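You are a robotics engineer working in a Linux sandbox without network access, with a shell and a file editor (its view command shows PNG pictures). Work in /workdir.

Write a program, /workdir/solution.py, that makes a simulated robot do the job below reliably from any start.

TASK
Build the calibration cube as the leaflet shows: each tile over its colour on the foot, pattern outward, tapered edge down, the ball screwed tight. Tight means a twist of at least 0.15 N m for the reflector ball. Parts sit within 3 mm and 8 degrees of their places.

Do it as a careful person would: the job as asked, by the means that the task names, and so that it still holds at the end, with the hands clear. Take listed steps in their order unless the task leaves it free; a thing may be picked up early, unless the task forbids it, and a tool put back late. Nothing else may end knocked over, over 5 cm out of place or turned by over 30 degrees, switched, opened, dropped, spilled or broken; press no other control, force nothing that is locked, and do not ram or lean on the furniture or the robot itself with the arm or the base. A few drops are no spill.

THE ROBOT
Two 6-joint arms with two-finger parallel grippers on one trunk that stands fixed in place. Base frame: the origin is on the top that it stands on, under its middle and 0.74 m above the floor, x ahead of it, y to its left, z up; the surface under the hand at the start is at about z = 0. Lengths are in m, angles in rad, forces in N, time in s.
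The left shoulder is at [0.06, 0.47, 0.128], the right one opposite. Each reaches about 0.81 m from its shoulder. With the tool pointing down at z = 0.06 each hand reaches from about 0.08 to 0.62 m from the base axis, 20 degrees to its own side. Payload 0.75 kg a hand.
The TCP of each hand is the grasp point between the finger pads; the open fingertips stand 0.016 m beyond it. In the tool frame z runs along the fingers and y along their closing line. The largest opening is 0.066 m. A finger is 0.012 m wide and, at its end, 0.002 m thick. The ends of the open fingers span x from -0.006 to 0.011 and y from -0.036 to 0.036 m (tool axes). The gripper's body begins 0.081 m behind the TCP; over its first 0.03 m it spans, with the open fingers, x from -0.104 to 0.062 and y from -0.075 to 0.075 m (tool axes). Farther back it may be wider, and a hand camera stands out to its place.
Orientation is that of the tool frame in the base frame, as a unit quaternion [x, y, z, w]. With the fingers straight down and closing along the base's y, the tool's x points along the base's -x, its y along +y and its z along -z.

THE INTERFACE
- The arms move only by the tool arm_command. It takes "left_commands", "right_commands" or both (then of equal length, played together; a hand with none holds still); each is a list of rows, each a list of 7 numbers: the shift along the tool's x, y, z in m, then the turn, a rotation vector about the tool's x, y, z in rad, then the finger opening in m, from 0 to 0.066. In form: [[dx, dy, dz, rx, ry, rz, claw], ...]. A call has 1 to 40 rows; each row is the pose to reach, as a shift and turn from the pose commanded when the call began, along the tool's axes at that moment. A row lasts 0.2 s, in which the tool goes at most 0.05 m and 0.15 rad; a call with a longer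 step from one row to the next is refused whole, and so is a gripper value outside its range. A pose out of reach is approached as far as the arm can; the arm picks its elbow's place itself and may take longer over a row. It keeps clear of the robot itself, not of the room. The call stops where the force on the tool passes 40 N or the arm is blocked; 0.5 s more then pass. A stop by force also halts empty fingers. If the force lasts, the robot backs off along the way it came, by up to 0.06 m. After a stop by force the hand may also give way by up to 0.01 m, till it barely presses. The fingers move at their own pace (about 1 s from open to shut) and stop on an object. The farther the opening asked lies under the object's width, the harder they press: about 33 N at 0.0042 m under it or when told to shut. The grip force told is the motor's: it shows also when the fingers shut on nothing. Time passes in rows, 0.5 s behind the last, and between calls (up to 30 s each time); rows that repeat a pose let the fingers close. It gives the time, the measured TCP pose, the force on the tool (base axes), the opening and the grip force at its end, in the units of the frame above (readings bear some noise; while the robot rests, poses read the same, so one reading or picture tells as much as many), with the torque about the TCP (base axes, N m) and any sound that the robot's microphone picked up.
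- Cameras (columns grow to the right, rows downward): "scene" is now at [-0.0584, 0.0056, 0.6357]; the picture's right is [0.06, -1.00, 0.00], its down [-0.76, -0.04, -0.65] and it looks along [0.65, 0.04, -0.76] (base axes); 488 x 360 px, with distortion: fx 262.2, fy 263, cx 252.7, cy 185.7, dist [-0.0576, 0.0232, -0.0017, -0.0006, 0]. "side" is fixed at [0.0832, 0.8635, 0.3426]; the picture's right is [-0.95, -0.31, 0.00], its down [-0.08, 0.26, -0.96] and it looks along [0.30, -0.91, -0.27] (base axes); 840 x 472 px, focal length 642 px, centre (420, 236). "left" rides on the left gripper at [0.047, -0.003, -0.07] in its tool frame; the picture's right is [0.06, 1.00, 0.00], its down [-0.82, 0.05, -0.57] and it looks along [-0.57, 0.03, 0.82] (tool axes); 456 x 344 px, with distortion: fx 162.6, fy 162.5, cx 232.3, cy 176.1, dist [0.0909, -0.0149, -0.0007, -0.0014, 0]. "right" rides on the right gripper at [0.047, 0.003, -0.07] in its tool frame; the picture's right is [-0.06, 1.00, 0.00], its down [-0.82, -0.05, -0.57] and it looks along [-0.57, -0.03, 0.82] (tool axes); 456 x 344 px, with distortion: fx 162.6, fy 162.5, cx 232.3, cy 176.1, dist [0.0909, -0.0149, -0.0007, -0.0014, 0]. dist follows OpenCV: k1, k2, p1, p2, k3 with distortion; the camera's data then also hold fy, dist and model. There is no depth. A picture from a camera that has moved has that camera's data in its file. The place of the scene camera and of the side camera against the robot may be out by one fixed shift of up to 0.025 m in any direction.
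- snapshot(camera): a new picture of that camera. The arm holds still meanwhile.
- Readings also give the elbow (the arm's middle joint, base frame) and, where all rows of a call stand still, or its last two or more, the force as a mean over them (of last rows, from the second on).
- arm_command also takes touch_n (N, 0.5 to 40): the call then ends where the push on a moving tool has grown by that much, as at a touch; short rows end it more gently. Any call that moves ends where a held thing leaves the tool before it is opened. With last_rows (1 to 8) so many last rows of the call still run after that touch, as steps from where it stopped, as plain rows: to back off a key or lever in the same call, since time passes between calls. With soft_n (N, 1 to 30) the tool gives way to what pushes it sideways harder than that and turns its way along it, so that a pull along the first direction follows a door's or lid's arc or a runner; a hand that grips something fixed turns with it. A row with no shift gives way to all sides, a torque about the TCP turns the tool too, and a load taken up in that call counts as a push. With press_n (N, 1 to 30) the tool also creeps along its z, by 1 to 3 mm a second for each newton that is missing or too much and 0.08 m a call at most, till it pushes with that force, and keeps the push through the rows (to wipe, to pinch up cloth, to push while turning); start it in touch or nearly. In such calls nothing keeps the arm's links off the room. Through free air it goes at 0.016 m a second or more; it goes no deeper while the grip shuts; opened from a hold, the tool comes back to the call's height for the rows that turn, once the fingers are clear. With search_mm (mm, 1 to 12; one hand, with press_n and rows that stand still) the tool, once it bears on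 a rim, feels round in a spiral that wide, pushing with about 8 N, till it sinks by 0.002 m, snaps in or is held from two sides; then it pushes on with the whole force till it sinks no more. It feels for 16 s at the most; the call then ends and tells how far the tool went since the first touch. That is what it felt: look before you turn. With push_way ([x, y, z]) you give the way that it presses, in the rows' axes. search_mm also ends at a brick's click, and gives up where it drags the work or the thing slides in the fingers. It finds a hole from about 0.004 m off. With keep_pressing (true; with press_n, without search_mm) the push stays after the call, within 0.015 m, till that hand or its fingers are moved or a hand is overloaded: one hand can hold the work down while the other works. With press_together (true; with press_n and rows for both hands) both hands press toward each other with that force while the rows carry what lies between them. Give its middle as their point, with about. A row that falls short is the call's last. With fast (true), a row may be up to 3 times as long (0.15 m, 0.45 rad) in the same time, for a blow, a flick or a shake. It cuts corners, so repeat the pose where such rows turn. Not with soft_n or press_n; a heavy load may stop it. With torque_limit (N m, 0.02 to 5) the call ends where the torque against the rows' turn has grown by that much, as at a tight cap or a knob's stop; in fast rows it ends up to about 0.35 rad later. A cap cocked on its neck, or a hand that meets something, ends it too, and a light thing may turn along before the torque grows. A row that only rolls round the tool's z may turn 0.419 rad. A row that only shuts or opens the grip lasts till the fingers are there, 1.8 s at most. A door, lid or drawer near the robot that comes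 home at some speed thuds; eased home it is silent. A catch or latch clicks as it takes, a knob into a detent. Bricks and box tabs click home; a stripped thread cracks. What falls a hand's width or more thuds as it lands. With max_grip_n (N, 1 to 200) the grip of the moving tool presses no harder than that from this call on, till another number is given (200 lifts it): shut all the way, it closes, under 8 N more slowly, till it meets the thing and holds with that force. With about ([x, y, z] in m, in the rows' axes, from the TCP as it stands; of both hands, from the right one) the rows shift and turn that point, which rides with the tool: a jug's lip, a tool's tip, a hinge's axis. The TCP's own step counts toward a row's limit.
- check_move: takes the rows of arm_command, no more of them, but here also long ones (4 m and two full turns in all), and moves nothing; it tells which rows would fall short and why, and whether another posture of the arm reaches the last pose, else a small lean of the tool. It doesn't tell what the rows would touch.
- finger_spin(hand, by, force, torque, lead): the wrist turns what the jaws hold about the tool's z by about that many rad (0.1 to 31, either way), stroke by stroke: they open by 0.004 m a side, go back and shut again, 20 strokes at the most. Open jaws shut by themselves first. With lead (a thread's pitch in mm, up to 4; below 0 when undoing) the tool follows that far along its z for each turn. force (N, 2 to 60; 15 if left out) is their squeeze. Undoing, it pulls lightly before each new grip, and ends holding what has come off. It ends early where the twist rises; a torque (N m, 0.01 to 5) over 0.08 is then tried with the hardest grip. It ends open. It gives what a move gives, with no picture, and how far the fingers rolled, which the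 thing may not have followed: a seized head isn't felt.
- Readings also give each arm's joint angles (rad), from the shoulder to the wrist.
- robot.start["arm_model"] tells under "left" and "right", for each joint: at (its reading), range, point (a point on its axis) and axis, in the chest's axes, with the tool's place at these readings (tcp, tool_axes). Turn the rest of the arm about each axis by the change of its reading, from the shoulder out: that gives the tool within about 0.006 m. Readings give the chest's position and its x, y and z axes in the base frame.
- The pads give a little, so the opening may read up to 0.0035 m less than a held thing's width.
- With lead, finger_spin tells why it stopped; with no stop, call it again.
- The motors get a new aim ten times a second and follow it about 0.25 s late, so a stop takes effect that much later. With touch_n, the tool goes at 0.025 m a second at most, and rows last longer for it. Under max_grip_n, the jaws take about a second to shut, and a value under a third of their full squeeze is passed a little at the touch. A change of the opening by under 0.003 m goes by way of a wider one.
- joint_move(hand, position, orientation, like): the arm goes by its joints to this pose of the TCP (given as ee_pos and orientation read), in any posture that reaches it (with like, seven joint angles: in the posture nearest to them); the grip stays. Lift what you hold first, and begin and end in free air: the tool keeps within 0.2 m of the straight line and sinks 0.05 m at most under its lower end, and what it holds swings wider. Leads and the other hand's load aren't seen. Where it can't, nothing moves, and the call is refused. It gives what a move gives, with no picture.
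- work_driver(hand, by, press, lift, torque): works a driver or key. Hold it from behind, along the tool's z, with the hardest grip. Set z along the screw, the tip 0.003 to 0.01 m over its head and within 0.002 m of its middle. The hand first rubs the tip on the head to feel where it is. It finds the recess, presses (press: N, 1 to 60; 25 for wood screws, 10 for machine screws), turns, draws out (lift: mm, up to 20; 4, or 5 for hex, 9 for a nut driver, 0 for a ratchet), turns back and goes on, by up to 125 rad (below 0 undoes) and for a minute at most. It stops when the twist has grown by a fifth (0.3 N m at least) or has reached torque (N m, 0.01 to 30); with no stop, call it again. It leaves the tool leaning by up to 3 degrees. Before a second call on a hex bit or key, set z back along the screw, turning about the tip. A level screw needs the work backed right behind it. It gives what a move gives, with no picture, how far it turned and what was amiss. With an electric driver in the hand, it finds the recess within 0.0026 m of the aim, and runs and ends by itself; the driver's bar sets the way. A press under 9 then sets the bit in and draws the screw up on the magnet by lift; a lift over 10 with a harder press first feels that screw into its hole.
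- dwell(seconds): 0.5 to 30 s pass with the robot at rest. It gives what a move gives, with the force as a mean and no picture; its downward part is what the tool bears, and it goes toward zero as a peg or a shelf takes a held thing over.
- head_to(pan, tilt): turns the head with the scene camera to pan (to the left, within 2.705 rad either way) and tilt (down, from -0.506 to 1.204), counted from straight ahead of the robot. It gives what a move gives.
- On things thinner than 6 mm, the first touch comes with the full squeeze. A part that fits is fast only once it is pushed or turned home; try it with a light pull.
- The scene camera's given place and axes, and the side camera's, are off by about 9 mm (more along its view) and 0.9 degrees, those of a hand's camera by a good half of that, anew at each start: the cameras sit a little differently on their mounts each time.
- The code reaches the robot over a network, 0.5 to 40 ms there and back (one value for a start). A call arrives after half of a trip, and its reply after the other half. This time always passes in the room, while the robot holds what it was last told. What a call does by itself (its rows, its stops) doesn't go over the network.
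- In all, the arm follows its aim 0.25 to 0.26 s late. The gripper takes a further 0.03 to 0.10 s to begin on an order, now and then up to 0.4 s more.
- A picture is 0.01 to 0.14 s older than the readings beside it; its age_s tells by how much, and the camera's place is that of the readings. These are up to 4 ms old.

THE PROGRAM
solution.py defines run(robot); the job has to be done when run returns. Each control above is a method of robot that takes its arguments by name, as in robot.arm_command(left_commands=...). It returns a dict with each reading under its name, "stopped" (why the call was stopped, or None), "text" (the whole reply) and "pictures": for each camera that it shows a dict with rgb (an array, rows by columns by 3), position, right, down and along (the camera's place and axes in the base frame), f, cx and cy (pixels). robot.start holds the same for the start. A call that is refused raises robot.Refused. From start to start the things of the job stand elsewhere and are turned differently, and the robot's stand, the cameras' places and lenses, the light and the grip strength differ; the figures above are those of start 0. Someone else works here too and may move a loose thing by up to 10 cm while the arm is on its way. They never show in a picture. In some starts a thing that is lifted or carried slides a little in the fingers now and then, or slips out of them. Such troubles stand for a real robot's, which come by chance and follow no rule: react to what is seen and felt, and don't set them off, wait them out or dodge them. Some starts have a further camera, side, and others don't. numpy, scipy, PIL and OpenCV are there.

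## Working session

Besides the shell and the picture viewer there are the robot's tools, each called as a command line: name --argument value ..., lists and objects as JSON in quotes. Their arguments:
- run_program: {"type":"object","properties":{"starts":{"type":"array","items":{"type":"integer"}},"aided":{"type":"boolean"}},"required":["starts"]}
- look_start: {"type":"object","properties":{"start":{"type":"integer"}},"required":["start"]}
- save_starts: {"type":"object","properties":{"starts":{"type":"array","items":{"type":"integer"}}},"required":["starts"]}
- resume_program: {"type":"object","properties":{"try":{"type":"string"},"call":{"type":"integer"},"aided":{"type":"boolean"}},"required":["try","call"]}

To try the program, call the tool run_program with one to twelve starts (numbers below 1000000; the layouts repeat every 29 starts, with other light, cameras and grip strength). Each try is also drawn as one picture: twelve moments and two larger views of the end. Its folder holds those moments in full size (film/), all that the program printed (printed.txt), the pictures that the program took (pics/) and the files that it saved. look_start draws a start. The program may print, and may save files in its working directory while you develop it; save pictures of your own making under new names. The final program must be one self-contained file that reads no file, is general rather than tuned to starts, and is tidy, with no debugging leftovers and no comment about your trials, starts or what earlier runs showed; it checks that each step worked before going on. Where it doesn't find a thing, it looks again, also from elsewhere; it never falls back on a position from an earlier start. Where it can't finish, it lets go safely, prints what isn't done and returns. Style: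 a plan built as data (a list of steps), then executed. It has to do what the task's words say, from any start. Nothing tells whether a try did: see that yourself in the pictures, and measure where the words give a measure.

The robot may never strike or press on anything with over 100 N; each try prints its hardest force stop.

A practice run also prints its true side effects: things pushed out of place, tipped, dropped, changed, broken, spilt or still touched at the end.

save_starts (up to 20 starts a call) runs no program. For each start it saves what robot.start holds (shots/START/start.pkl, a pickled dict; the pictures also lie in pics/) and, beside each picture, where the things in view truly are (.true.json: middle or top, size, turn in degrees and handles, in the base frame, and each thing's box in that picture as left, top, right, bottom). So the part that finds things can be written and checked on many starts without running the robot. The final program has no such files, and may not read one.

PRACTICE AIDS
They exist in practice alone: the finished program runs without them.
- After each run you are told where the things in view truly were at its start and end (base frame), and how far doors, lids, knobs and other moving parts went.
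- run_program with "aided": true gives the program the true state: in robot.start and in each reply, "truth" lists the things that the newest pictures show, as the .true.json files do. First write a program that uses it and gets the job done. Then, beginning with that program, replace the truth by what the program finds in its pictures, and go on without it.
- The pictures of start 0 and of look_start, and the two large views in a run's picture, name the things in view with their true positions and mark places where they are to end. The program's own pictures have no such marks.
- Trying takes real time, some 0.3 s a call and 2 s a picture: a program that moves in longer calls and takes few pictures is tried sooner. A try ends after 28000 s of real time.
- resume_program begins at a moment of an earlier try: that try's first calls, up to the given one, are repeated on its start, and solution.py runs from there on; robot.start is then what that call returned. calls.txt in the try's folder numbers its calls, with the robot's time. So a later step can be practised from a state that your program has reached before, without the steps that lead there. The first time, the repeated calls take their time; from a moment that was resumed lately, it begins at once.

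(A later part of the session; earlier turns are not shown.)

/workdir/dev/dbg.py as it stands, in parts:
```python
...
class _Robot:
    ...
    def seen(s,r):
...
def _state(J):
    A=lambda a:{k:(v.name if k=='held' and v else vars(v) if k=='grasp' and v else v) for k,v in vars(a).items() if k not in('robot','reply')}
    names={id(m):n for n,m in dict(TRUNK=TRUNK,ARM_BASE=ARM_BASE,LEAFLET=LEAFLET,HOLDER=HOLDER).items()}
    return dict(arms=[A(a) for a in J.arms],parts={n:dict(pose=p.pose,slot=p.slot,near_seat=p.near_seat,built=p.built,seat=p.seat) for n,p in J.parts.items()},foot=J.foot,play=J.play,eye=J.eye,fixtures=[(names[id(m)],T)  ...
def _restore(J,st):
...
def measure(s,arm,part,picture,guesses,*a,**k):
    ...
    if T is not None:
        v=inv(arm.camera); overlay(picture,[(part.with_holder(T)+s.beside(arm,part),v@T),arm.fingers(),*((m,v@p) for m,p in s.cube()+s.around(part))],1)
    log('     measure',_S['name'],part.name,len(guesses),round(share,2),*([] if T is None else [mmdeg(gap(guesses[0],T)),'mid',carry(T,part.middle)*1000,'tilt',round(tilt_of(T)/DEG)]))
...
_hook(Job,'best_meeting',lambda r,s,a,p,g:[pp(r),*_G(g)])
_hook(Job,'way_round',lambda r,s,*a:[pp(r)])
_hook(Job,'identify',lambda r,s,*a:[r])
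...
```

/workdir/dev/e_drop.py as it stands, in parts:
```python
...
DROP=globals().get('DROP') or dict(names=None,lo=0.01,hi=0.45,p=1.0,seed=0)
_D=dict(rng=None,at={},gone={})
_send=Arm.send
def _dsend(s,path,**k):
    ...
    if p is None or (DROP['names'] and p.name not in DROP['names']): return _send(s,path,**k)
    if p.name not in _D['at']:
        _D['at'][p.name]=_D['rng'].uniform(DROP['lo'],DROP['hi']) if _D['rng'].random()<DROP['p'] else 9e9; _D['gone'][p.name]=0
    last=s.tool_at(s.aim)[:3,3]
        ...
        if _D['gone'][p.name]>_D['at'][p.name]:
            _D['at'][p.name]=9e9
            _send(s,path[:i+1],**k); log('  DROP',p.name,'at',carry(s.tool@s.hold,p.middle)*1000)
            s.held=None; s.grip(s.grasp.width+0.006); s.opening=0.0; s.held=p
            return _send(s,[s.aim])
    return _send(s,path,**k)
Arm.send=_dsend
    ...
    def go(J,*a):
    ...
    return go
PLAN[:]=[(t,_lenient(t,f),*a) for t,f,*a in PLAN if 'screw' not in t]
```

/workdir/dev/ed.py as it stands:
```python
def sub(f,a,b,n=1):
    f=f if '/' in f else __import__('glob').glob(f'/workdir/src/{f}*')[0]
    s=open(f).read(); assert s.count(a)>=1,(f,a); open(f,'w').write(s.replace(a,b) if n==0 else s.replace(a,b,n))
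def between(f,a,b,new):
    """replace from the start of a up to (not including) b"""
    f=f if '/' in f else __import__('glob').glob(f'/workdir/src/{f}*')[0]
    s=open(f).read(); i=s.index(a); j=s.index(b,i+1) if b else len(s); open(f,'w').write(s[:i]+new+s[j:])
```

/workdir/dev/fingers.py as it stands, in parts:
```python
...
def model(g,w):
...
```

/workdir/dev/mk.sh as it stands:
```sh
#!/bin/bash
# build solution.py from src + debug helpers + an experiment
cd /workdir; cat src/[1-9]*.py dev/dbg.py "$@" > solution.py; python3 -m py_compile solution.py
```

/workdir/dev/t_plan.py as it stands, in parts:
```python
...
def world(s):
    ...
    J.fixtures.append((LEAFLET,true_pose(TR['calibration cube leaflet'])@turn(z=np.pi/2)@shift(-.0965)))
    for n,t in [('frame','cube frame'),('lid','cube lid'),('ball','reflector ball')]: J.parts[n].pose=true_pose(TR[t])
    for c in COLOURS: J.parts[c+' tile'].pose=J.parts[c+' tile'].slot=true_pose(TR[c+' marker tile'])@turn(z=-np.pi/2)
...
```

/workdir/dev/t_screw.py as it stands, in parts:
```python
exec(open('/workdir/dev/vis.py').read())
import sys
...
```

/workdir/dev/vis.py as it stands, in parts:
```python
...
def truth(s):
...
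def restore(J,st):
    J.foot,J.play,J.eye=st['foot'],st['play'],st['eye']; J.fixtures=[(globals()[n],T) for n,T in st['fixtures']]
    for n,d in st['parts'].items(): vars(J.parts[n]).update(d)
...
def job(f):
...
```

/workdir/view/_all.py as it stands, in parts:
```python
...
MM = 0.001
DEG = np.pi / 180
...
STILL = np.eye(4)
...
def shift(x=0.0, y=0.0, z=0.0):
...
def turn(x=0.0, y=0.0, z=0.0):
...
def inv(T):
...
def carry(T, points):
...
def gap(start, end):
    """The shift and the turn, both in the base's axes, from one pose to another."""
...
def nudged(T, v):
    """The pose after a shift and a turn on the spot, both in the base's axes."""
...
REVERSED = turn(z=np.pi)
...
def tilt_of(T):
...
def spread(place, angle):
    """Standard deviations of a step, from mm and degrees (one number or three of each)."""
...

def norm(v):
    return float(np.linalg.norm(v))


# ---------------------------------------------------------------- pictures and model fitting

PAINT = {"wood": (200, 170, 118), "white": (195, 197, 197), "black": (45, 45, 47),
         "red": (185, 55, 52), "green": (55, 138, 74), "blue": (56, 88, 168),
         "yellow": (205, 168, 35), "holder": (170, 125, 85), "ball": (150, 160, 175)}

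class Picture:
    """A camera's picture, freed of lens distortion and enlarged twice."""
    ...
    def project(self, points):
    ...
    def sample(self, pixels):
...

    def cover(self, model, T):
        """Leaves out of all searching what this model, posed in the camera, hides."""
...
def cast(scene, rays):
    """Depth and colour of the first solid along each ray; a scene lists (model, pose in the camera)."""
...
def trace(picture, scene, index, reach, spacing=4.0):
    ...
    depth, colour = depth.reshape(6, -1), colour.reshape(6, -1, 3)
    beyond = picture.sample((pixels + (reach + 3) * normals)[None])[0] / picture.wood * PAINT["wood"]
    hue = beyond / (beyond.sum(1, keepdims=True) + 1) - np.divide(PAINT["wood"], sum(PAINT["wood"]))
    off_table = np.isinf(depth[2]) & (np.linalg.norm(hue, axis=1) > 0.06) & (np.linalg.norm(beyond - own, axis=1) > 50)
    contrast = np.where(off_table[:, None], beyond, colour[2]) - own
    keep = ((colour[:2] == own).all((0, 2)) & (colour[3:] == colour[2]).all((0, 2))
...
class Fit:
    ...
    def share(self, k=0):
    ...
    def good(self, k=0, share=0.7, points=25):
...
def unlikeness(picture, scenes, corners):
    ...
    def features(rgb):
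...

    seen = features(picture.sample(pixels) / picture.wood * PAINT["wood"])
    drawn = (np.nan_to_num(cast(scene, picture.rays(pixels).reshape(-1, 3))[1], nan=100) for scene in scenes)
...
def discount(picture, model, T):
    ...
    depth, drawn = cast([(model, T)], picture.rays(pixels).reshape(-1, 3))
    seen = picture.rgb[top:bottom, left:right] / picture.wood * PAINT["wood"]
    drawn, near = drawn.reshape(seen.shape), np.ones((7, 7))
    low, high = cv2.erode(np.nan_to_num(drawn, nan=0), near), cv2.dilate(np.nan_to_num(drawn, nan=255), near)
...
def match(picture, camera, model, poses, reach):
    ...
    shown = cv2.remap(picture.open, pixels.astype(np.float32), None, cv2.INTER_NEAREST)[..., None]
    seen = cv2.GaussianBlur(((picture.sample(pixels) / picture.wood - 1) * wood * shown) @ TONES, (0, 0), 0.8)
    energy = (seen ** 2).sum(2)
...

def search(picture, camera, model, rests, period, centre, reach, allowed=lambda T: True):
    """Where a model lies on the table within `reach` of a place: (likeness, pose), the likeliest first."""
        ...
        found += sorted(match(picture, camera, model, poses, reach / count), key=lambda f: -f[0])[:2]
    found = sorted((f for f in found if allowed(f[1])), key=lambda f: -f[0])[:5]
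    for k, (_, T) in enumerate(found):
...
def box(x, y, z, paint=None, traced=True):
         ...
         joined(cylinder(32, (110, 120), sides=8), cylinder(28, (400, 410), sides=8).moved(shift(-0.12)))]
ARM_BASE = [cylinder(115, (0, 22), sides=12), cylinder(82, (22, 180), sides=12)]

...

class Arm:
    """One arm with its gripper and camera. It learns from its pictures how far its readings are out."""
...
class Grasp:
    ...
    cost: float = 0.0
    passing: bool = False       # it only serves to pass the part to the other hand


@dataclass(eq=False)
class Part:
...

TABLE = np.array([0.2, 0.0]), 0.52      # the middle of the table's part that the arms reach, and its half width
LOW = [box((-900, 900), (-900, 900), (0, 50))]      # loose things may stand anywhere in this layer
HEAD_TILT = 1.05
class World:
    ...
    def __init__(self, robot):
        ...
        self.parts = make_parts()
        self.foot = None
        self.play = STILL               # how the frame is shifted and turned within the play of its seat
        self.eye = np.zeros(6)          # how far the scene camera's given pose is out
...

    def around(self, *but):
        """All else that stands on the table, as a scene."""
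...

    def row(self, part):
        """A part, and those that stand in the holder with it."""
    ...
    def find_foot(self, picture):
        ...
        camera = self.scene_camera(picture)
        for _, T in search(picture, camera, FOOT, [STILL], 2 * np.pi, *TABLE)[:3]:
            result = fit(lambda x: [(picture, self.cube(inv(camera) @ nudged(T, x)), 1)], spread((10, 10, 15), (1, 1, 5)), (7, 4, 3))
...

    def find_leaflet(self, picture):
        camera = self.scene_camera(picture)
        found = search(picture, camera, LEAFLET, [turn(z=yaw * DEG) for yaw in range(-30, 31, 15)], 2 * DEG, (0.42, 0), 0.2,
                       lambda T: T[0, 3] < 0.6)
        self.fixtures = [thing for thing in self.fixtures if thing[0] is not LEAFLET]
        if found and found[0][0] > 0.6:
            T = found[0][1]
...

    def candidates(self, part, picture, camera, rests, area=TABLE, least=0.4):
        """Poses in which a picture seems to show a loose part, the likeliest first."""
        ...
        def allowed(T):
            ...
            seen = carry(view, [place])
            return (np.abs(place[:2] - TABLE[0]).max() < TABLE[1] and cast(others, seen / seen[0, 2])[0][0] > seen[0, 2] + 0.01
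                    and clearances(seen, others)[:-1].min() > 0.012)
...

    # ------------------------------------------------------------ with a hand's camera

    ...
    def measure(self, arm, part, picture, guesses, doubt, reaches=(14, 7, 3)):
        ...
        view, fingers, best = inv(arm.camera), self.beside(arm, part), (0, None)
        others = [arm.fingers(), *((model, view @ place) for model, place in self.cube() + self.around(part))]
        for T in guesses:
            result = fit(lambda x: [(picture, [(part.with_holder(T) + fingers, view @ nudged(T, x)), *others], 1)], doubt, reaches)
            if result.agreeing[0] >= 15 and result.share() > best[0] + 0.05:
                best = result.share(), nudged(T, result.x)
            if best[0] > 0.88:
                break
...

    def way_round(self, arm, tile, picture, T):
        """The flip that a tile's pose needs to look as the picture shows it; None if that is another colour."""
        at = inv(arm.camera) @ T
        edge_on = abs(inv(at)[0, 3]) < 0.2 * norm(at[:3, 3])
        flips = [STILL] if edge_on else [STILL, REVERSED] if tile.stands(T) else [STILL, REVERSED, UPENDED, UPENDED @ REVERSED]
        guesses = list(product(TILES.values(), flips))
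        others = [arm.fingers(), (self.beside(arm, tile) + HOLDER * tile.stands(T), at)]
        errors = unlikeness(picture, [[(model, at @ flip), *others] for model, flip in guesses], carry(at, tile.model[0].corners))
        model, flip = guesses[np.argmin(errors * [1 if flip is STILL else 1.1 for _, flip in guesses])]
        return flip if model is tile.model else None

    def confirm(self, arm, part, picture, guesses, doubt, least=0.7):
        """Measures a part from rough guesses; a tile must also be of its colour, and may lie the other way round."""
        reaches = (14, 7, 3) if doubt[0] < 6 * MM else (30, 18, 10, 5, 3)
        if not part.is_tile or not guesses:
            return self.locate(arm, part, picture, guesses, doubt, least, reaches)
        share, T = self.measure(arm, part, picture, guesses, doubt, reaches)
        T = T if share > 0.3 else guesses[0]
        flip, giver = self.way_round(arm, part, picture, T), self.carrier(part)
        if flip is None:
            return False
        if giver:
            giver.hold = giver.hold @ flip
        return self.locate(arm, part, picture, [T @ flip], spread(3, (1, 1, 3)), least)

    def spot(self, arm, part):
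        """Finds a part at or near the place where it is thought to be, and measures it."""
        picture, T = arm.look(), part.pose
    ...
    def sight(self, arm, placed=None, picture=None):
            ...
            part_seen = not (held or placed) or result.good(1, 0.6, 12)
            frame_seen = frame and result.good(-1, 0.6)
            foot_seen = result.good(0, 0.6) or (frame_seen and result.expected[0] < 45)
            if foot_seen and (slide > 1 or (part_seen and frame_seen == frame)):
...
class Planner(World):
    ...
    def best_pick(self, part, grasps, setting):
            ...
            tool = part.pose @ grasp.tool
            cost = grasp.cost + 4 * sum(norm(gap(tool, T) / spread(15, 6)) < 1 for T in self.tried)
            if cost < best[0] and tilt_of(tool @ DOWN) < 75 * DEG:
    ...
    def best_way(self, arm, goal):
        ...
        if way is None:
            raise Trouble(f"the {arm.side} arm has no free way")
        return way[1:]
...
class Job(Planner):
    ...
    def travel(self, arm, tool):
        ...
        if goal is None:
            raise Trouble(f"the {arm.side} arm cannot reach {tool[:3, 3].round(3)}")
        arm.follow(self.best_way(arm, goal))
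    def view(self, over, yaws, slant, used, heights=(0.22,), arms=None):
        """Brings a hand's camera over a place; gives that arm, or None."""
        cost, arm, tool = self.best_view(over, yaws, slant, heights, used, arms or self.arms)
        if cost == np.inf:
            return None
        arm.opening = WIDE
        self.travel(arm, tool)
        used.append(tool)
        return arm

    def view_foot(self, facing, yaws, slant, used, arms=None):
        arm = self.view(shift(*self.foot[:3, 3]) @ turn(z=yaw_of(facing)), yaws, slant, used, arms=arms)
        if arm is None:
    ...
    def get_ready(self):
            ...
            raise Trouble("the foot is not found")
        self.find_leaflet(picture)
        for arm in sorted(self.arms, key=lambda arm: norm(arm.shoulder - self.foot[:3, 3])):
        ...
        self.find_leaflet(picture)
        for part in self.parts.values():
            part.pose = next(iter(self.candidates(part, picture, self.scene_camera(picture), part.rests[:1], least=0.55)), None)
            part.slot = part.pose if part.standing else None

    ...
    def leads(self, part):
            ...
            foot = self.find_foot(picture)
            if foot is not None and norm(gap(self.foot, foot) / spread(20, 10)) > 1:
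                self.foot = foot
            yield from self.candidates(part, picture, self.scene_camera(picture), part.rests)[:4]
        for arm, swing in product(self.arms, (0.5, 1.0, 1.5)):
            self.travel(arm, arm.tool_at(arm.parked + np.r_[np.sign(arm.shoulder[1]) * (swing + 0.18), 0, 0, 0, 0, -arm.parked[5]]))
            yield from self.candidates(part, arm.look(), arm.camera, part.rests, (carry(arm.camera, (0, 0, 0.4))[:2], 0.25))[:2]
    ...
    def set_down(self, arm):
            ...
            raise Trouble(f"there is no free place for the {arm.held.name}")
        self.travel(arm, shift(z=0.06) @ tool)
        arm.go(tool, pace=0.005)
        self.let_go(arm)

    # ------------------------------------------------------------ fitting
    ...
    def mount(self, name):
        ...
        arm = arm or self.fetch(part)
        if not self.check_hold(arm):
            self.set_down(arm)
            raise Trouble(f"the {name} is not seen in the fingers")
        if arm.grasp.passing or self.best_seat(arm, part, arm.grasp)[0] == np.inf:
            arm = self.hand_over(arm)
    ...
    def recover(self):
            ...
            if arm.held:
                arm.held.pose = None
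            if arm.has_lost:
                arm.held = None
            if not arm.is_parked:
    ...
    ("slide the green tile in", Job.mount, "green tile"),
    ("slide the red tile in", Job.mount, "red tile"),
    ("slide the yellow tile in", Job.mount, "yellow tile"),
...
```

View /workdir/view/a.png

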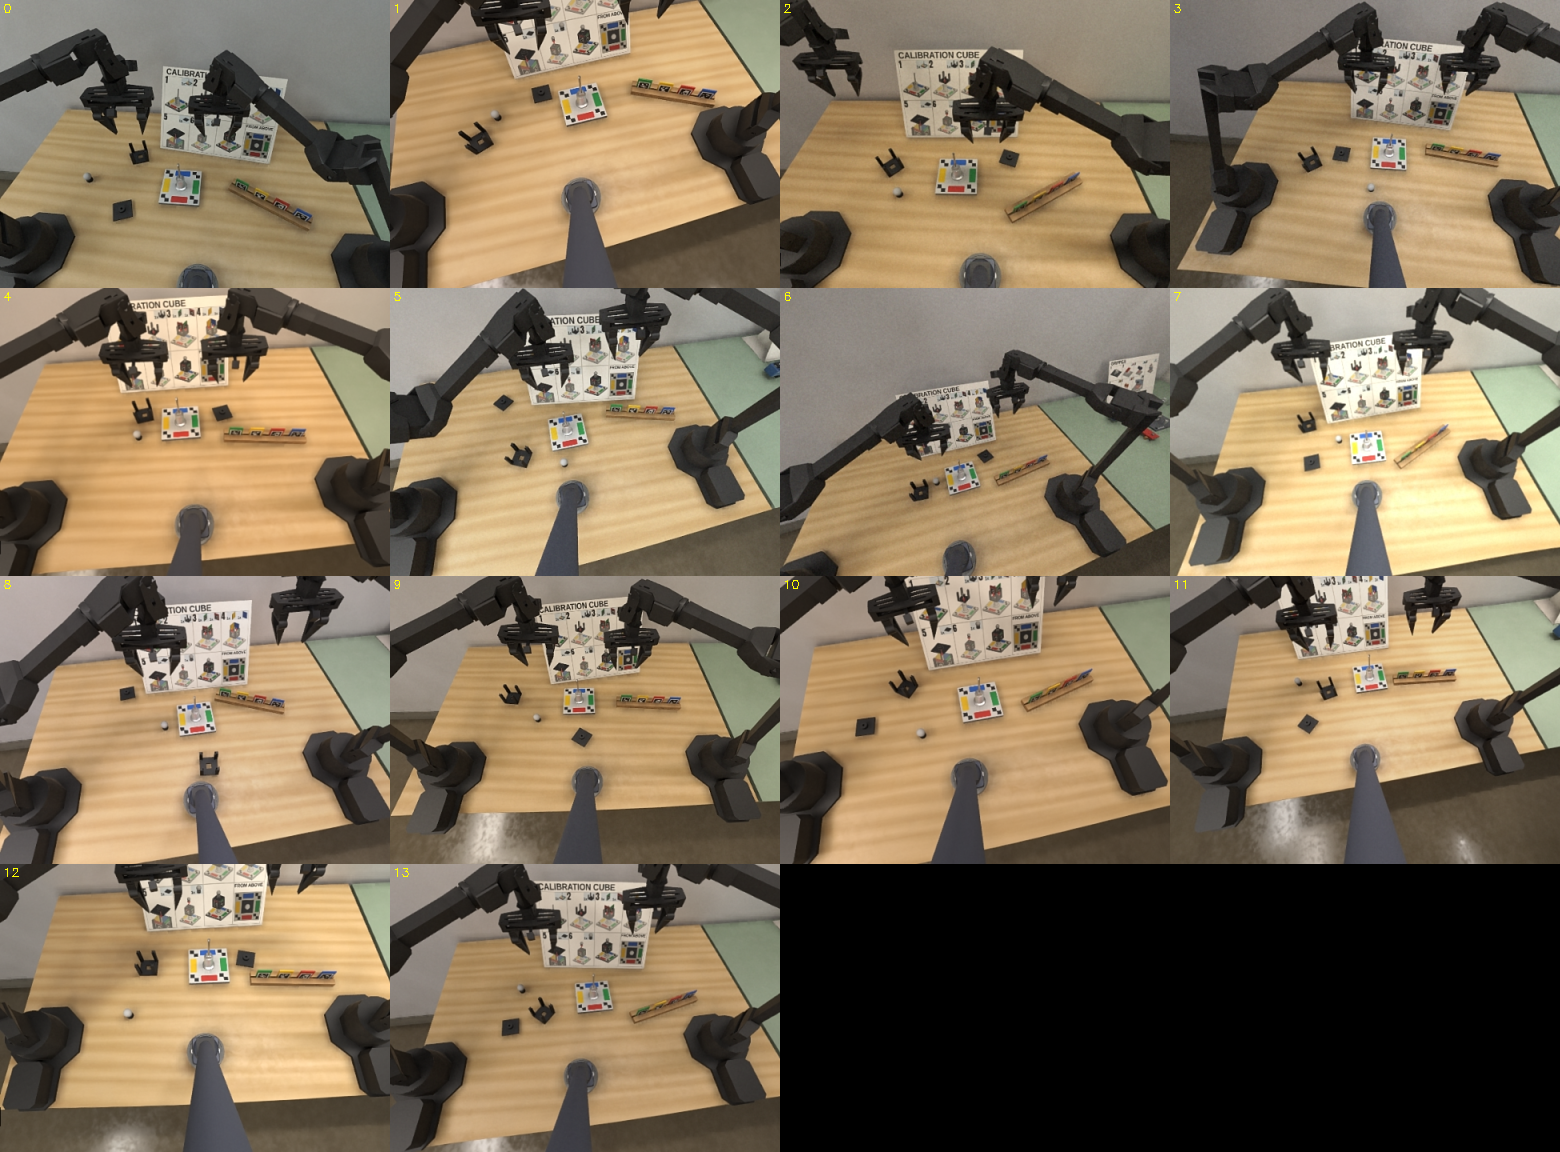

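View /workdir/view/b.png

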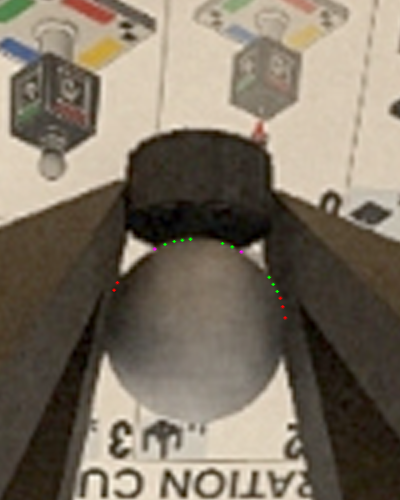

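```bash
cd /workdir; python3 - <<'E'
exec(open('dev/ed.py').read())
# --- picture helpers
sub('20','''    def cover(self, model, T):''','''    def paints(self, pixels):
        """The colours at these pixels, freed of the light's cast."""
        return self.sample(pixels) / self.wood * PAINT["wood"]

    def cover(self, model, T):''')
sub('20','''class Picture:''','''def has_wood_hue(rgb):
    hue = rgb / (rgb.sum(-1, keepdims=True) + 1) - np.divide(PAINT["wood"], sum(PAINT["wood"]))
    return np.linalg.norm(hue, axis=-1) < 0.06


class Picture:''')
between('20','''    beyond = picture.sample(''','''    contrast = np.where''','''    beyond = picture.paints((pixels + (reach + 3) * normals)[None])[0]
    off_table = np.isinf(depth[2]) & ~has_wood_hue(beyond) & (np.linalg.norm(beyond - own, axis=1) > 50)
''')
sub('25','''features(picture.sample(pixels) / picture.wood * PAINT["wood"])''','''features(picture.paints(pixels))''')
sub('25','''    seen = picture.rgb[top:bottom, left:right] / picture.wood * PAINT["wood"]
''','''    seen = picture.paints(pixels)
''')
sub('25','''    seen = cv2.GaussianBlur(((picture.sample(pixels) / picture.wood - 1) * wood * shown) @ TONES, (0, 0), 0.8)''',
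'''    seen = cv2.GaussianBlur(((picture.paints(pixels) - wood) * shown).astype(np.float32) @ TONES, (0, 0), 0.8)''')
between('25','''    found = sorted((f for f in found if allowed''',None,'''    kept = []
    for _, T in sorted((f for f in found if allowed(f[1])), key=lambda f: -f[0])[:8]:
        at = shift(*carry(T, middle))
        poses = [at @ turn(z=yaw * DEG) @ inv(at) @ T for yaw in (0, -4, 4, -8, 8, -12, 12)]
        likeness, T = max(match(picture, camera, model, poses, 0.012), key=lambda f: f[0], default=(0, T))
        if not any(is_near(T, other, 10, 15) for _, other in kept):
            kept.append((likeness, T))
    return sorted(kept, key=lambda f: -f[0])
''')
sub('25','''def search(picture, camera, model, rests, period, centre, reach, allowed=lambda T: True):''','''def search(picture, camera, model, rests, period, centre, reach, allowed=lambda T: True):''')
sub('10','''def norm(v):
    return float(np.linalg.norm(v))
''','''def norm(v):
    return float(np.linalg.norm(v))


def is_near(T, other, place, angle):
    """Whether two poses are within so many mm and degrees of each other."""
    return norm(gap(T, other) / spread(place, angle)) < 1
''')
sub('70','''sum(norm(gap(tool, T) / spread(15, 6)) < 1 for T in self.tried)''','''sum(is_near(tool, T, 15, 6) for T in self.tried)''')
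sub('70','''norm(gap(self.foot, foot) / spread(20, 10)) > 1:''','''not is_near(self.foot, foot, 20, 10):''')
# --- table and wall
sub('30','''ARM_BASE = [''','''WALL = [box((0, 100), (-900, 900), (0, 900))]
ARM_BASE = [''')
sub('60','''TABLE = np.array([0.2, 0.0]), 0.52      # the middle of the table's part that the arms reach, and its half width
''','''REACH = np.array([0.2, 0.0]), 0.52      # the middle of the square that the arms reach, and its half width
''')
sub('60','''        self.foot = None
''','''        self.table = None               # its lowest and highest x and y
        self.foot = None
''')
sub('60','''*TABLE)[:3]''','''*REACH)[:3]''')
sub('60','''area=TABLE''','''area=REACH''')
sub('60','''    def find_leaflet(self, picture):
        camera = self.scene_camera(picture)
        found = search(picture, camera, LEAFLET, [turn(z=yaw * DEG) for yaw in range(-30, 31, 15)], 2 * DEG, (0.42, 0), 0.2,
                       lambda T: T[0, 3] < 0.6)
        self.fixtures = [thing for thing in self.fixtures if thing[0] is not LEAFLET]
''','''    def find_fixtures(self, picture):
        """Finds the leaflet and the table's edges. The hands keep this side of the far edge, as of a wall."""
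        camera = self.scene_camera(picture)
        places = np.stack(np.meshgrid(np.arange(-0.05, 0.9, 0.01), np.arange(-0.6, 0.6, 0.01), 0.0), -1)[:, :, 0]
        colours = picture.paints(picture.project(carry(inv(camera), places)))
        wooden = (has_wood_hue(colours) & (colours[..., 0] > 120)).astype(np.uint8)
        top = places[cv2.morphologyEx(wooden, cv2.MORPH_OPEN, np.ones((7, 7))) > 0]
        self.table = top.min(0)[:2], top.max(0)[:2]
        self.fixtures = [*self.fixtures[:3], (WALL, shift(self.table[1][0]))]
        found = search(picture, camera, LEAFLET, [turn(z=yaw * DEG) for yaw in range(-30, 31, 15)], 2 * DEG, (0.42, 0), 0.2,
                       lambda T: T[0, 3] < self.table[1][0] - 0.1)
''')
sub('70','self.find_leaflet(','self.find_fixtures(',0)
between('60','''            return (np.abs(place[:2] - TABLE[0])''','''    # ------------------------------------------------------------ with a hand's camera''','''            return ((place[:2] > self.table[0]).all() and (place[:2] < self.table[1] - 0.02).all()
                    and cast(others, seen / seen[0, 2])[0][0] > seen[0, 2] + 0.01 and clearances(seen, others)[:-1].min() > 0.012)

        found = []
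        for rest in rests:
            hits = search(picture, camera, part.with_holder(rest), [rest], part.period if tilt_of(rest) < 0.5 else 2 * np.pi, *area, allowed)
            found += [(likeness - 0.05 * rank, T) for rank, (likeness, T) in enumerate(hits) if likeness > least]
        return [T for _, T in sorted(found, key=lambda hit: -hit[0])]

    def survey(self, picture, parts, upright_only=False):
        """Finds anew those of some loose parts that the scene camera does not see where they are thought to be."""
        camera = self.scene_camera(picture)
        for part in parts:
            if part.pose is not None and not any(
                    likeness > 0.4 for likeness, _ in match(picture, camera, part.with_holder(part.pose), [part.pose], 0.012)):
                part.pose = None
        for part in parts:
            if part.pose is None:
                part.pose = next(iter(self.candidates(part, picture, camera, part.rests[:1], least=0.55)), None)

''')
sub('60',', upright_only=False','')
sub('70','''        for part in self.parts.values():
            part.pose = next(iter(self.candidates(part, picture, self.scene_camera(picture), part.rests[:1], least=0.55)), None)
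            part.slot''','''        self.survey(picture, self.parts.values())
        for part in self.parts.values():
            part.slot''')
sub('60','''        others = [arm.fingers(), *((model, view @ place) for model, place in self.cube() + self.around(part))]
        for T in guesses:
''','''        others = [arm.fingers(), *((model, view @ place) for model, place in self.cube() + self.loose(part))]
        for T in guesses:
''')
between('60','''    def around(self, *but):''','''    def row(self''','''    def loose(self, *but):
        """The loose parts and the tiles' holder, as a scene."""
        parts = self.parts.values()
        return ([(part.model, part.pose) for part in parts if part.pose is not None and part not in but]
                + [(HOLDER, part.slot) for part in parts if part.slot is not None and not (part in but and part.standing)])

    def around(self, *but):
        """All that stands round the cube, as a scene."""
        return self.fixtures + self.loose(*but)

''')
sub('60','''            if result.agreeing[0] >= 15 and result.share() > best[0] + 0.05:
                best = result.share(), nudged(T, result.x)
''','''            T = nudged(T, result.x)
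            if result.agreeing[0] >= 15 and result.share() > best[0] + 0.05 and carry(T, part.skin)[:, 2].min() > -0.005:
                best = result.share(), T
''')
E
sed -i "s/names={id(m):n for n,m in dict(TRUNK=TRUNK,/names={id(m):n for n,m in dict(WALL=WALL,TRUNK=TRUNK,/; s/foot=J.foot,play=J.play/table=J.table,foot=J.foot,play=J.play/; s/    J.foot,J.play,J.eye=st\['foot'\]/    J.table=st.get('table') or (np.array([-.05,-.55]),np.array([.62,.55])); J.foot,J.play,J.eye=st['foot']/; s/s.cube()+s.around(part))\],1)/s.cube()+s.loose(part))],1)/" dev/dbg.py dev/vis.py
cat > dev/t_a.py <<'E'
exec(open('/workdir/dev/vis.py').read())
for d in sorted(glob.glob('runs/02[468]_start*')):
    J=job(d+'/s008.pkl'); T=J.fixtures[-1][1]; t=time.time(); J.find_fixtures(J.pic); tr={x['name']:x for x in J.truth}
    print(d,J.table,'leaflet front',J.fixtures[-1][1][:2,3],T[:2,3],'foot',J.foot[:2,3],'edge-foot',round(J.table[1][0]-J.foot[0,3],3))
    old={n:p.pose for n,p in J.parts.items()}
    J.survey(J.pic,J.parts.values())
    tr=truth(int(d.split('start')[1])); nm={'frame':'cube frame','lid':'cube lid','ball':'reflector ball'}
    print('   ',[None if p.pose is None else round(norm(carry(p.pose,p.middle)[:2]-tr[nm.get(n,n.replace(' ',' marker '))]['centre'][:2])*1000) for n,p in J.parts.items()],round(time.time()-t,1))
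E
python3 dev/t_a.py
```

```text
runs/024_start10 (array([-0.05, -0.6 ]), array([0.68, 0.55])) leaflet front [ 0.429 -0.097] [ 0.429 -0.098] foot [ 0.301 -0.079] edge-foot 0.379
    [11, 15, 14, 13, 13, 13, 10] 15.9
runs/024_start11 (array([-0.05, -0.52]), array([0.66, 0.59])) leaflet front [0.431 0.159] [0.431 0.159] foot [0.294 0.027] edge-foot 0.366
    [33, 31, 28, 30, 29, 31, 33] 16.4
runs/024_start12 (array([-0.05, -0.58]), array([0.75, 0.59])) leaflet front [0.528 0.052] [0.528 0.062] foot [0.344 0.027] edge-foot 0.406
    [20, 21, 20, 20, 19, 19, 19] 14.2
runs/024_start13 (array([-0.05, -0.6 ]), array([0.65, 0.58])) leaflet front [0.394 0.065] [0.394 0.066] foot [ 0.271 -0.016] edge-foot 0.379
    [14, 24, 20, 21, 20, 15, 15] 15.7
runs/024_start14 (array([-0.05, -0.59]), array([0.57, 0.59])) leaflet front [0.332 0.012] [0.332 0.012] foot [0.191 0.034] edge-foot 0.379
    [13, 20, 18, 21, 14, 18, 13] 14.9
runs/024_start15 (array([-0.05, -0.6 ]), array([0.65, 0.59])) leaflet front [ 0.386 -0.088] [ 0.387 -0.079] foot [ 0.237 -0.025] edge-foot 0.413
    [33, 28, 26, 29, 31, 41, 30] 14.5
runs/024_start8 (array([-0.05, -0.6 ]), array([0.69, 0.57])) leaflet front [ 0.446 -0.097] [ 0.446 -0.097] foot [ 0.33 -0.01] edge-foot 0.36
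    [21, 17, 261, 17, 18, 25, 23] 17.6
runs/024_start9 (array([-0.05, -0.6 ]), array([0.63, 0.57])) leaflet front [ 0.397 -0.072] [ 0.397 -0.072] foot [ 0.234 -0.021] edge-foot 0.396
    [8, 26, 24, 25, 18, 10, 11] 17.2
runs/026_start11 (array([-0.05, -0.52]), array([0.67, 0.59])) leaflet front [0.431 0.159] [0.431 0.159] foot [0.293 0.027] edge-foot 0.377
    [33, 31, 28, 30, 31, 31, 33] 17.2
runs/026_start12 (array([-0.05, -0.58]), array([0.75, 0.59])) leaflet front [0.528 0.062] [0.528 0.062] foot [0.343 0.028] edge-foot 0.407
    [20, 21, 20, 20, 19, 19, 19] 17.9
runs/026_start15 (array([-0.05, -0.6 ]), array([0.65, 0.59])) leaflet front [ 0.385 -0.088] [ 0.387 -0.079] foot [ 0.237 -0.026] edge-foot 0.413
    [33, 28, 26, 29, 31, 41, 30] 18.2
runs/026_start9 (array([-0.05, -0.6 ]), array([0.63, 0.57])) leaflet front [ 0.397 -0.072] [ 0.397 -0.072] foot [ 0.238 -0.023] edge-foot 0.392
    [8, 26, 24, 25, 18, 10, 10] 20.2
runs/028_start16 (array([-0.05, -0.54]), array([0.64, 0.59])) leaflet front [0.407 0.079] [0.407 0.086] foot [0.237 0.078] edge-foot 0.403
    [12, 26, 23, 23, 19, 14, 14] 16.6
runs/028_start17 (array([-0.05, -0.6 ]), array([0.76, 0.52])) leaflet front [0.439 0.052] [0.439 0.052] foot [ 0.345 -0.068] edge-foot 0.415
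    [17, 38, 32, 33, 29, 21, 25] 20.8
runs/028_start18 (array([-0.05, -0.6 ]), array([0.66, 0.53])) leaflet front [ 0.46  -0.068] [ 0.461 -0.068] foot [ 0.283 -0.07 ] edge-foot 0.377
    [16, 18, 14, 19, 21, 18, 17] 18.2
```

```bash
cd /workdir; python3 - <<'E'
exec(open('dev/ed.py').read())
between('60','''    def way_round(self''','''    def spot(self''','''    def way_round(self, arm, tile, picture, T):
        """The flip that a tile's pose needs to look as the picture shows it, and the flipped pose; None for another colour.

        A pose that was fitted wrong end up may have the tile's outline in place, or else its pattern.
        """
        at, slid = inv(arm.camera) @ T, shift(z=-0.007)
        edge_on = abs(inv(at)[0, 3]) < 0.2 * norm(at[:3, 3])
        ways = [(STILL, STILL), (STILL, REVERSED), *product((STILL, slid), (UPENDED, UPENDED @ REVERSED))]
        guesses = list(product(TILES.values(), ways[:1 if edge_on else 2 if tile.stands(T) else None]))
        others, corners = [arm.fingers(), (self.beside(arm, tile) + HOLDER * tile.stands(T), at)], tile.model[0].corners
        errors = unlikeness(picture, [[(model, at @ slide @ flip), *others] for model, (slide, flip) in guesses],
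                            carry(at, corners if tile.stands(T) else np.r_[corners, carry(slid, corners)]))
        model, (slide, flip) = guesses[np.argmin(errors * [1 if way[1] is STILL else 1.1 for _, way in guesses])]
        return (flip, T @ slide @ flip) if model is tile.model else None

    def confirm(self, arm, part, picture, guesses, doubt, least=0.7):
        """Measures a part from rough guesses; a tile must also be of its colour, and may lie the other way round."""
        reaches = (14, 7, 3) if doubt[0] < 6 * MM else (30, 18, 10, 5, 3)
        if not part.is_tile or not guesses:
            return self.locate(arm, part, picture, guesses, doubt, least, reaches)
        share, T = self.measure(arm, part, picture, guesses, doubt, reaches)
        flipped, giver = self.way_round(arm, part, picture, T if share > 0.3 else guesses[0]), self.carrier(part)
        if flipped and giver:
            giver.hold = giver.hold @ flipped[0]
        return bool(flipped) and self.locate(arm, part, picture, [flipped[1]], spread(3, (1, 1, 3)), least)

''')
sub('60','''            frame_seen = frame and result.good(-1, 0.6)
''','''            frame_seen = frame and result.good(-1, 0.6, 15)
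''')
sub('40','''class Arm:''','''class NoWay(Trouble):
    """A move was not begun, as there is no way for it."""


class Arm:''')
sub('70','''raise Trouble(f"the {arm.side} arm has no free way")''','''raise NoWay(f"the {arm.side} arm has no free way")''')
sub('70','''            raise Trouble(f"the {arm.side} arm cannot reach {tool[:3, 3].round(3)}")''','''            raise NoWay(f"the {arm.side} arm cannot reach {tool[:3, 3].round(3)}")''')
between('70','''        cost, arm, tool = self.best_view(over''','''    def view_foot''','''        cost, arm, tool = self.best_view(over, yaws, slant, heights, used, arms or self.arms)
        if cost < np.inf:
            used.append(tool)
            arm.opening = WIDE
            with suppress(NoWay):
                self.travel(arm, tool)
                return arm
        return None

''')
sub('70','''                self.foot = foot
            yield from''','''                self.foot = foot
            if not pan:
                self.survey(picture, [other for other in self.parts.values() if other is not part and other.pose is not None])
            yield from''')
E
sed -i "s/_hook(Job,'way_round',lambda r,s,\*a:\[pp(r)\])/_hook(Job,'way_round',lambda r,s,*a:[r and pp(r[0])])/" dev/dbg.py
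cat > dev/t_a.py <<'E'
exec(open('/workdir/dev/vis.py').read())
J=job('runs/028_start17/s042.pkl'); t=J.parts['red tile']; print(J.spot(J.arm,t),tilt_of(t.pose)/DEG,carry(t.pose,t.middle))
J=job('runs/028_start16/s134.pkl'); print('hold',J.check_hold(J.arm))
J=job('runs/028_start16/s133.pkl'); print('sight',J.sight(J.arm))
for f in (138,139,141):
    J=job(f'runs/028_start16/s{f}.pkl'); b=J.parts['ball']; print('ident',J.identify(J.arm,b,np.array([.253,.2754,.019])),b.pose is not None and (tilt_of(b.pose)/DEG,carry(b.pose,b.middle)))
J=job('runs/028_start18/s017.pkl'); f=J.parts['frame']; t=time.time()
J.survey(J.pic,[p for p in J.parts.values() if p is not f and p.pose is not None]); print({n:p.pose is not None and carry(p.pose,p.middle) for n,p in J.parts.items()})
print([(carry(T,f.middle),round(tilt_of(T)/DEG)) for T in J.candidates(f,J.pic,J.scene_camera(J.pic),f.rests)[:5]],time.time()-t)
for d in sorted(glob.glob('runs/02[468]_start*')):
    J=job(d+'/s008.pkl'); J.align_scene_camera(J.pic,J.find_foot(J.pic)); J.find_fixtures(J.pic)
    J.survey(J.pic,J.parts.values())
    tr=truth(int(d.split('start')[1])); nm={'frame':'cube frame','lid':'cube lid','ball':'reflector ball'}
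    e=lambda:[None if p.pose is None else round(norm(carry(p.pose,p.middle)[:2]-tr[nm.get(n,n.replace(' ',' marker '))]['centre'][:2])*1000) for n,p in J.parts.items()]
    print(d,'edge-foot',round(J.table[1][0]-J.foot[0,3],3),e(),[round(max(match(J.pic,J.scene_camera(J.pic),p.with_holder(p.pose),[p.pose],0.012),default=(0,))[0],2) for p in J.parts.values() if p.pose is not None])
E
python3 dev/t_a.py
```

```text
True 149.2553753238406 [0.296 0.157 0.185]
hold True
sight None
ident True (np.float64(0.7635790450154133), array([0.25 , 0.281, 0.019]))
ident True (np.float64(0.8285692591387888), array([0.251, 0.281, 0.018]))
ident True (np.float64(0.7708915126586795), array([0.25 , 0.281, 0.019]))
{'frame': False, 'blue tile': array([ 0.245, -0.443,  0.032]), 'yellow tile': array([ 0.232, -0.315,  0.032]), 'red tile': array([ 0.237, -0.374,  0.032]), 'green tile': array([ 0.222, -0.24 ,  0.032]), 'lid': array([ 0.361, -0.205,  0.009]), 'ball': array([0.292, 0.037, 0.019])}
[(array([0.263, 0.04 , 0.028]), 180), (array([0.267, 0.042, 0.029]), 90), (array([0.263, 0.04 , 0.028]), 180), (array([0.29 , 0.061, 0.028]), 0), (array([0.221, 0.532, 0.029]), 90)] 19.320775985717773
runs/024_start10 edge-foot 0.379 [13, 18, 18, 16, 12, 13, 15] [0.98, 0.9, 0.6, 0.68, 0.87, 0.99, 0.92]
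runs/024_start11 edge-foot 0.376 [7, 6, 9, 6, 7, 5, 7] [0.98, 0.88, 0.66, 0.73, 0.87, 0.99, 0.91]
runs/024_start12 edge-foot 0.386 [6, 9, 7, 8, 8, 6, 6] [0.97, 0.88, 0.8, 0.81, 0.9, 0.99, 0.89]
runs/024_start13 edge-foot 0.379 [17, 18, 17, 19, 20, 18, 18] [0.98, 0.9, 0.76, 0.78, 0.91, 0.99, 0.91]
runs/024_start14 edge-foot 0.379 [7, 6, 3, 3, 6, 5, 8] [0.98, 0.88, 0.72, 0.78, 0.9, 0.99, 0.91]
runs/024_start15 edge-foot 0.373 [5, 4, 4, 3, 3, 5, 4] [0.98, 0.91, 0.75, 0.79, 0.92, 0.98, 0.9]
runs/024_start8 edge-foot 0.37 [15, 10, 8, 14, 16, 16, 16] [0.98, 0.83, 0.56, 0.61, 0.85, 0.98, 0.91]
runs/024_start9 edge-foot 0.376 [5, 5, 6, 5, 6, 5, 5] [0.98, 0.86, 0.71, 0.77, 0.87, 0.99, 0.89]
runs/026_start11 edge-foot 0.377 [6, 6, 6, 7, 4, 6, 5] [0.98, 0.88, 0.65, 0.73, 0.86, 0.99, 0.92]
runs/026_start12 edge-foot 0.387 [6, 7, 5, 6, 5, 4, 6] [0.97, 0.88, 0.8, 0.81, 0.91, 0.98, 0.89]
runs/026_start15 edge-foot 0.373 [5, 6, 6, 3, 5, 4, 5] [0.98, 0.9, 0.75, 0.79, 0.92, 0.98, 0.9]
runs/026_start9 edge-foot 0.372 [1, 5, 5, 4, 1, 2, 0] [0.98, 0.86, 0.73, 0.76, 0.88, 0.99, 0.9]
runs/028_start16 edge-foot 0.383 [2, 3, 6, 4, 2, 3, 2] [0.98, 0.87, 0.74, 0.79, 0.87, 0.99, 0.9]
runs/028_start17 edge-foot 0.385 [8, 8, 6, 8, 8, 8, 7] [0.98, 0.91, 0.76, 0.78, 0.93, 0.99, 0.92]
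runs/028_start18 edge-foot 0.377 [7, 4, 8, 4, 6, 5, 5] [0.98, 0.89, 0.64, 0.73, 0.89, 0.99, 0.93]
```

```bash
cd /workdir; python3 - <<'E'
exec(open('dev/ed.py').read())
between('60','''        for part in parts:
            if part.pose is not None and not any(''','''        for part in parts:
            if part.pose is None:''','''        for part in parts:
            hits = [] if part.pose is None else match(picture, camera, part.with_holder(part.pose), [part.pose], 0.012)
            if not hits or hits[0][0] < (0.4 if part.is_tile else 0.75):
                part.pose = None
''')
# a part that fails twice as it is held is taken anew
sub('50','''    passing: bool = False       # it only serves to pass the part to the other hand
''','''    passing: bool = False       # it only serves to pass the part to the other hand
    failures: int = 0
''')
sub('70','''        if not self.check_hold(arm):
            self.set_down(arm)
            raise Trouble(f"the {name} is not seen in the fingers")
''','''        if arm.grasp.failures > 1 or not self.check_hold(arm):
            self.set_down(arm)
            raise Trouble(f"the {name} has to be taken anew")
''')
sub('70','''                arm.held.pose = None
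            if arm.has_lost:''','''                arm.held.pose = None
                arm.grasp.failures += 1
            if arm.has_lost:''')
sub('70','''        self.travel(arm, shift(z=0.06) @ tool)
        arm.go(tool, pace=0.005)
''','''        self.travel(arm, shift(z=0.06) @ tool)
        arm.held.near_seat = False
        arm.go(tool, pace=0.005)
''')
E
cat > dev/t_a.py <<'E'
exec(open('/workdir/dev/vis.py').read())
J=job('runs/028_start18/s017.pkl'); f=J.parts['frame']; t=time.time()
J.survey(J.pic,[p for p in J.parts.values() if p is not f and p.pose is not None]); print({n:p.pose is not None and carry(p.pose,p.middle) for n,p in J.parts.items()})
print([(carry(T,f.middle),round(tilt_of(T)/DEG)) for T in J.candidates(f,J.pic,J.scene_camera(J.pic),f.rests)[:5]],time.time()-t)
E
python3 dev/t_a.py
cat > dev/e_fl.py <<'E'

DROP=dict(names=['frame','lid'],lo=0.03,hi=0.5,p=1.0,seed=1,times=3)
PLAN[:]=[s for s in PLAN if not any(w in s[0] for w in('tile','ball'))]
E
python3 - <<'E'
import sys; sys.path.insert(0,'/workdir/dev')
exec(open('/workdir/dev/ed.py').read())
f='/workdir/dev/e_drop.py'
sub(f,"""    if p.name not in _D['at']:
        _D['at']""","""    if p.name not in _D['at'] or (_D['at'][p.name]==8e9 and _D['n'].get(p.name,0)<DROP.get('times',1) and not s.grasp.passing):
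        _D['at']""")
sub(f,"""            _D['at'][p.name]=9e9
""","""            _D['at'][p.name]=9e9; _D['n'][p.name]=_D['n'].get(p.name,0)+1
""")
sub(f,"""            return _send(s,[s.aim])
""","""            try: return _send(s,[s.aim])
            finally: _D['at'][p.name]=8e9
""")
sub(f,"at={},gone={})","at={},gone={},n={})")
sub(f,"PLAN[:]=[(t,_len","ATTEMPTS=10\nPLAN[:]=[(t,_len")
E
dev/mk.sh dev/e_fl.py dev/e_drop.py
```

```text
{'frame': False, 'blue tile': array([ 0.245, -0.443,  0.032]), 'yellow tile': array([ 0.232, -0.315,  0.032]), 'red tile': array([ 0.237, -0.374,  0.032]), 'green tile': array([ 0.222, -0.24 ,  0.032]), 'lid': array([ 0.361, -0.205,  0.009]), 'ball': array([0.292, 0.101, 0.019])}
[(array([0.294, 0.046, 0.029]), 90), (array([0.294, 0.046, 0.028]), 0), (array([0.263, 0.04 , 0.028]), 180), (array([0.294, 0.044, 0.029]), 90), (array([0.263, 0.04 , 0.028]), 180)] 19.68161416053772
```

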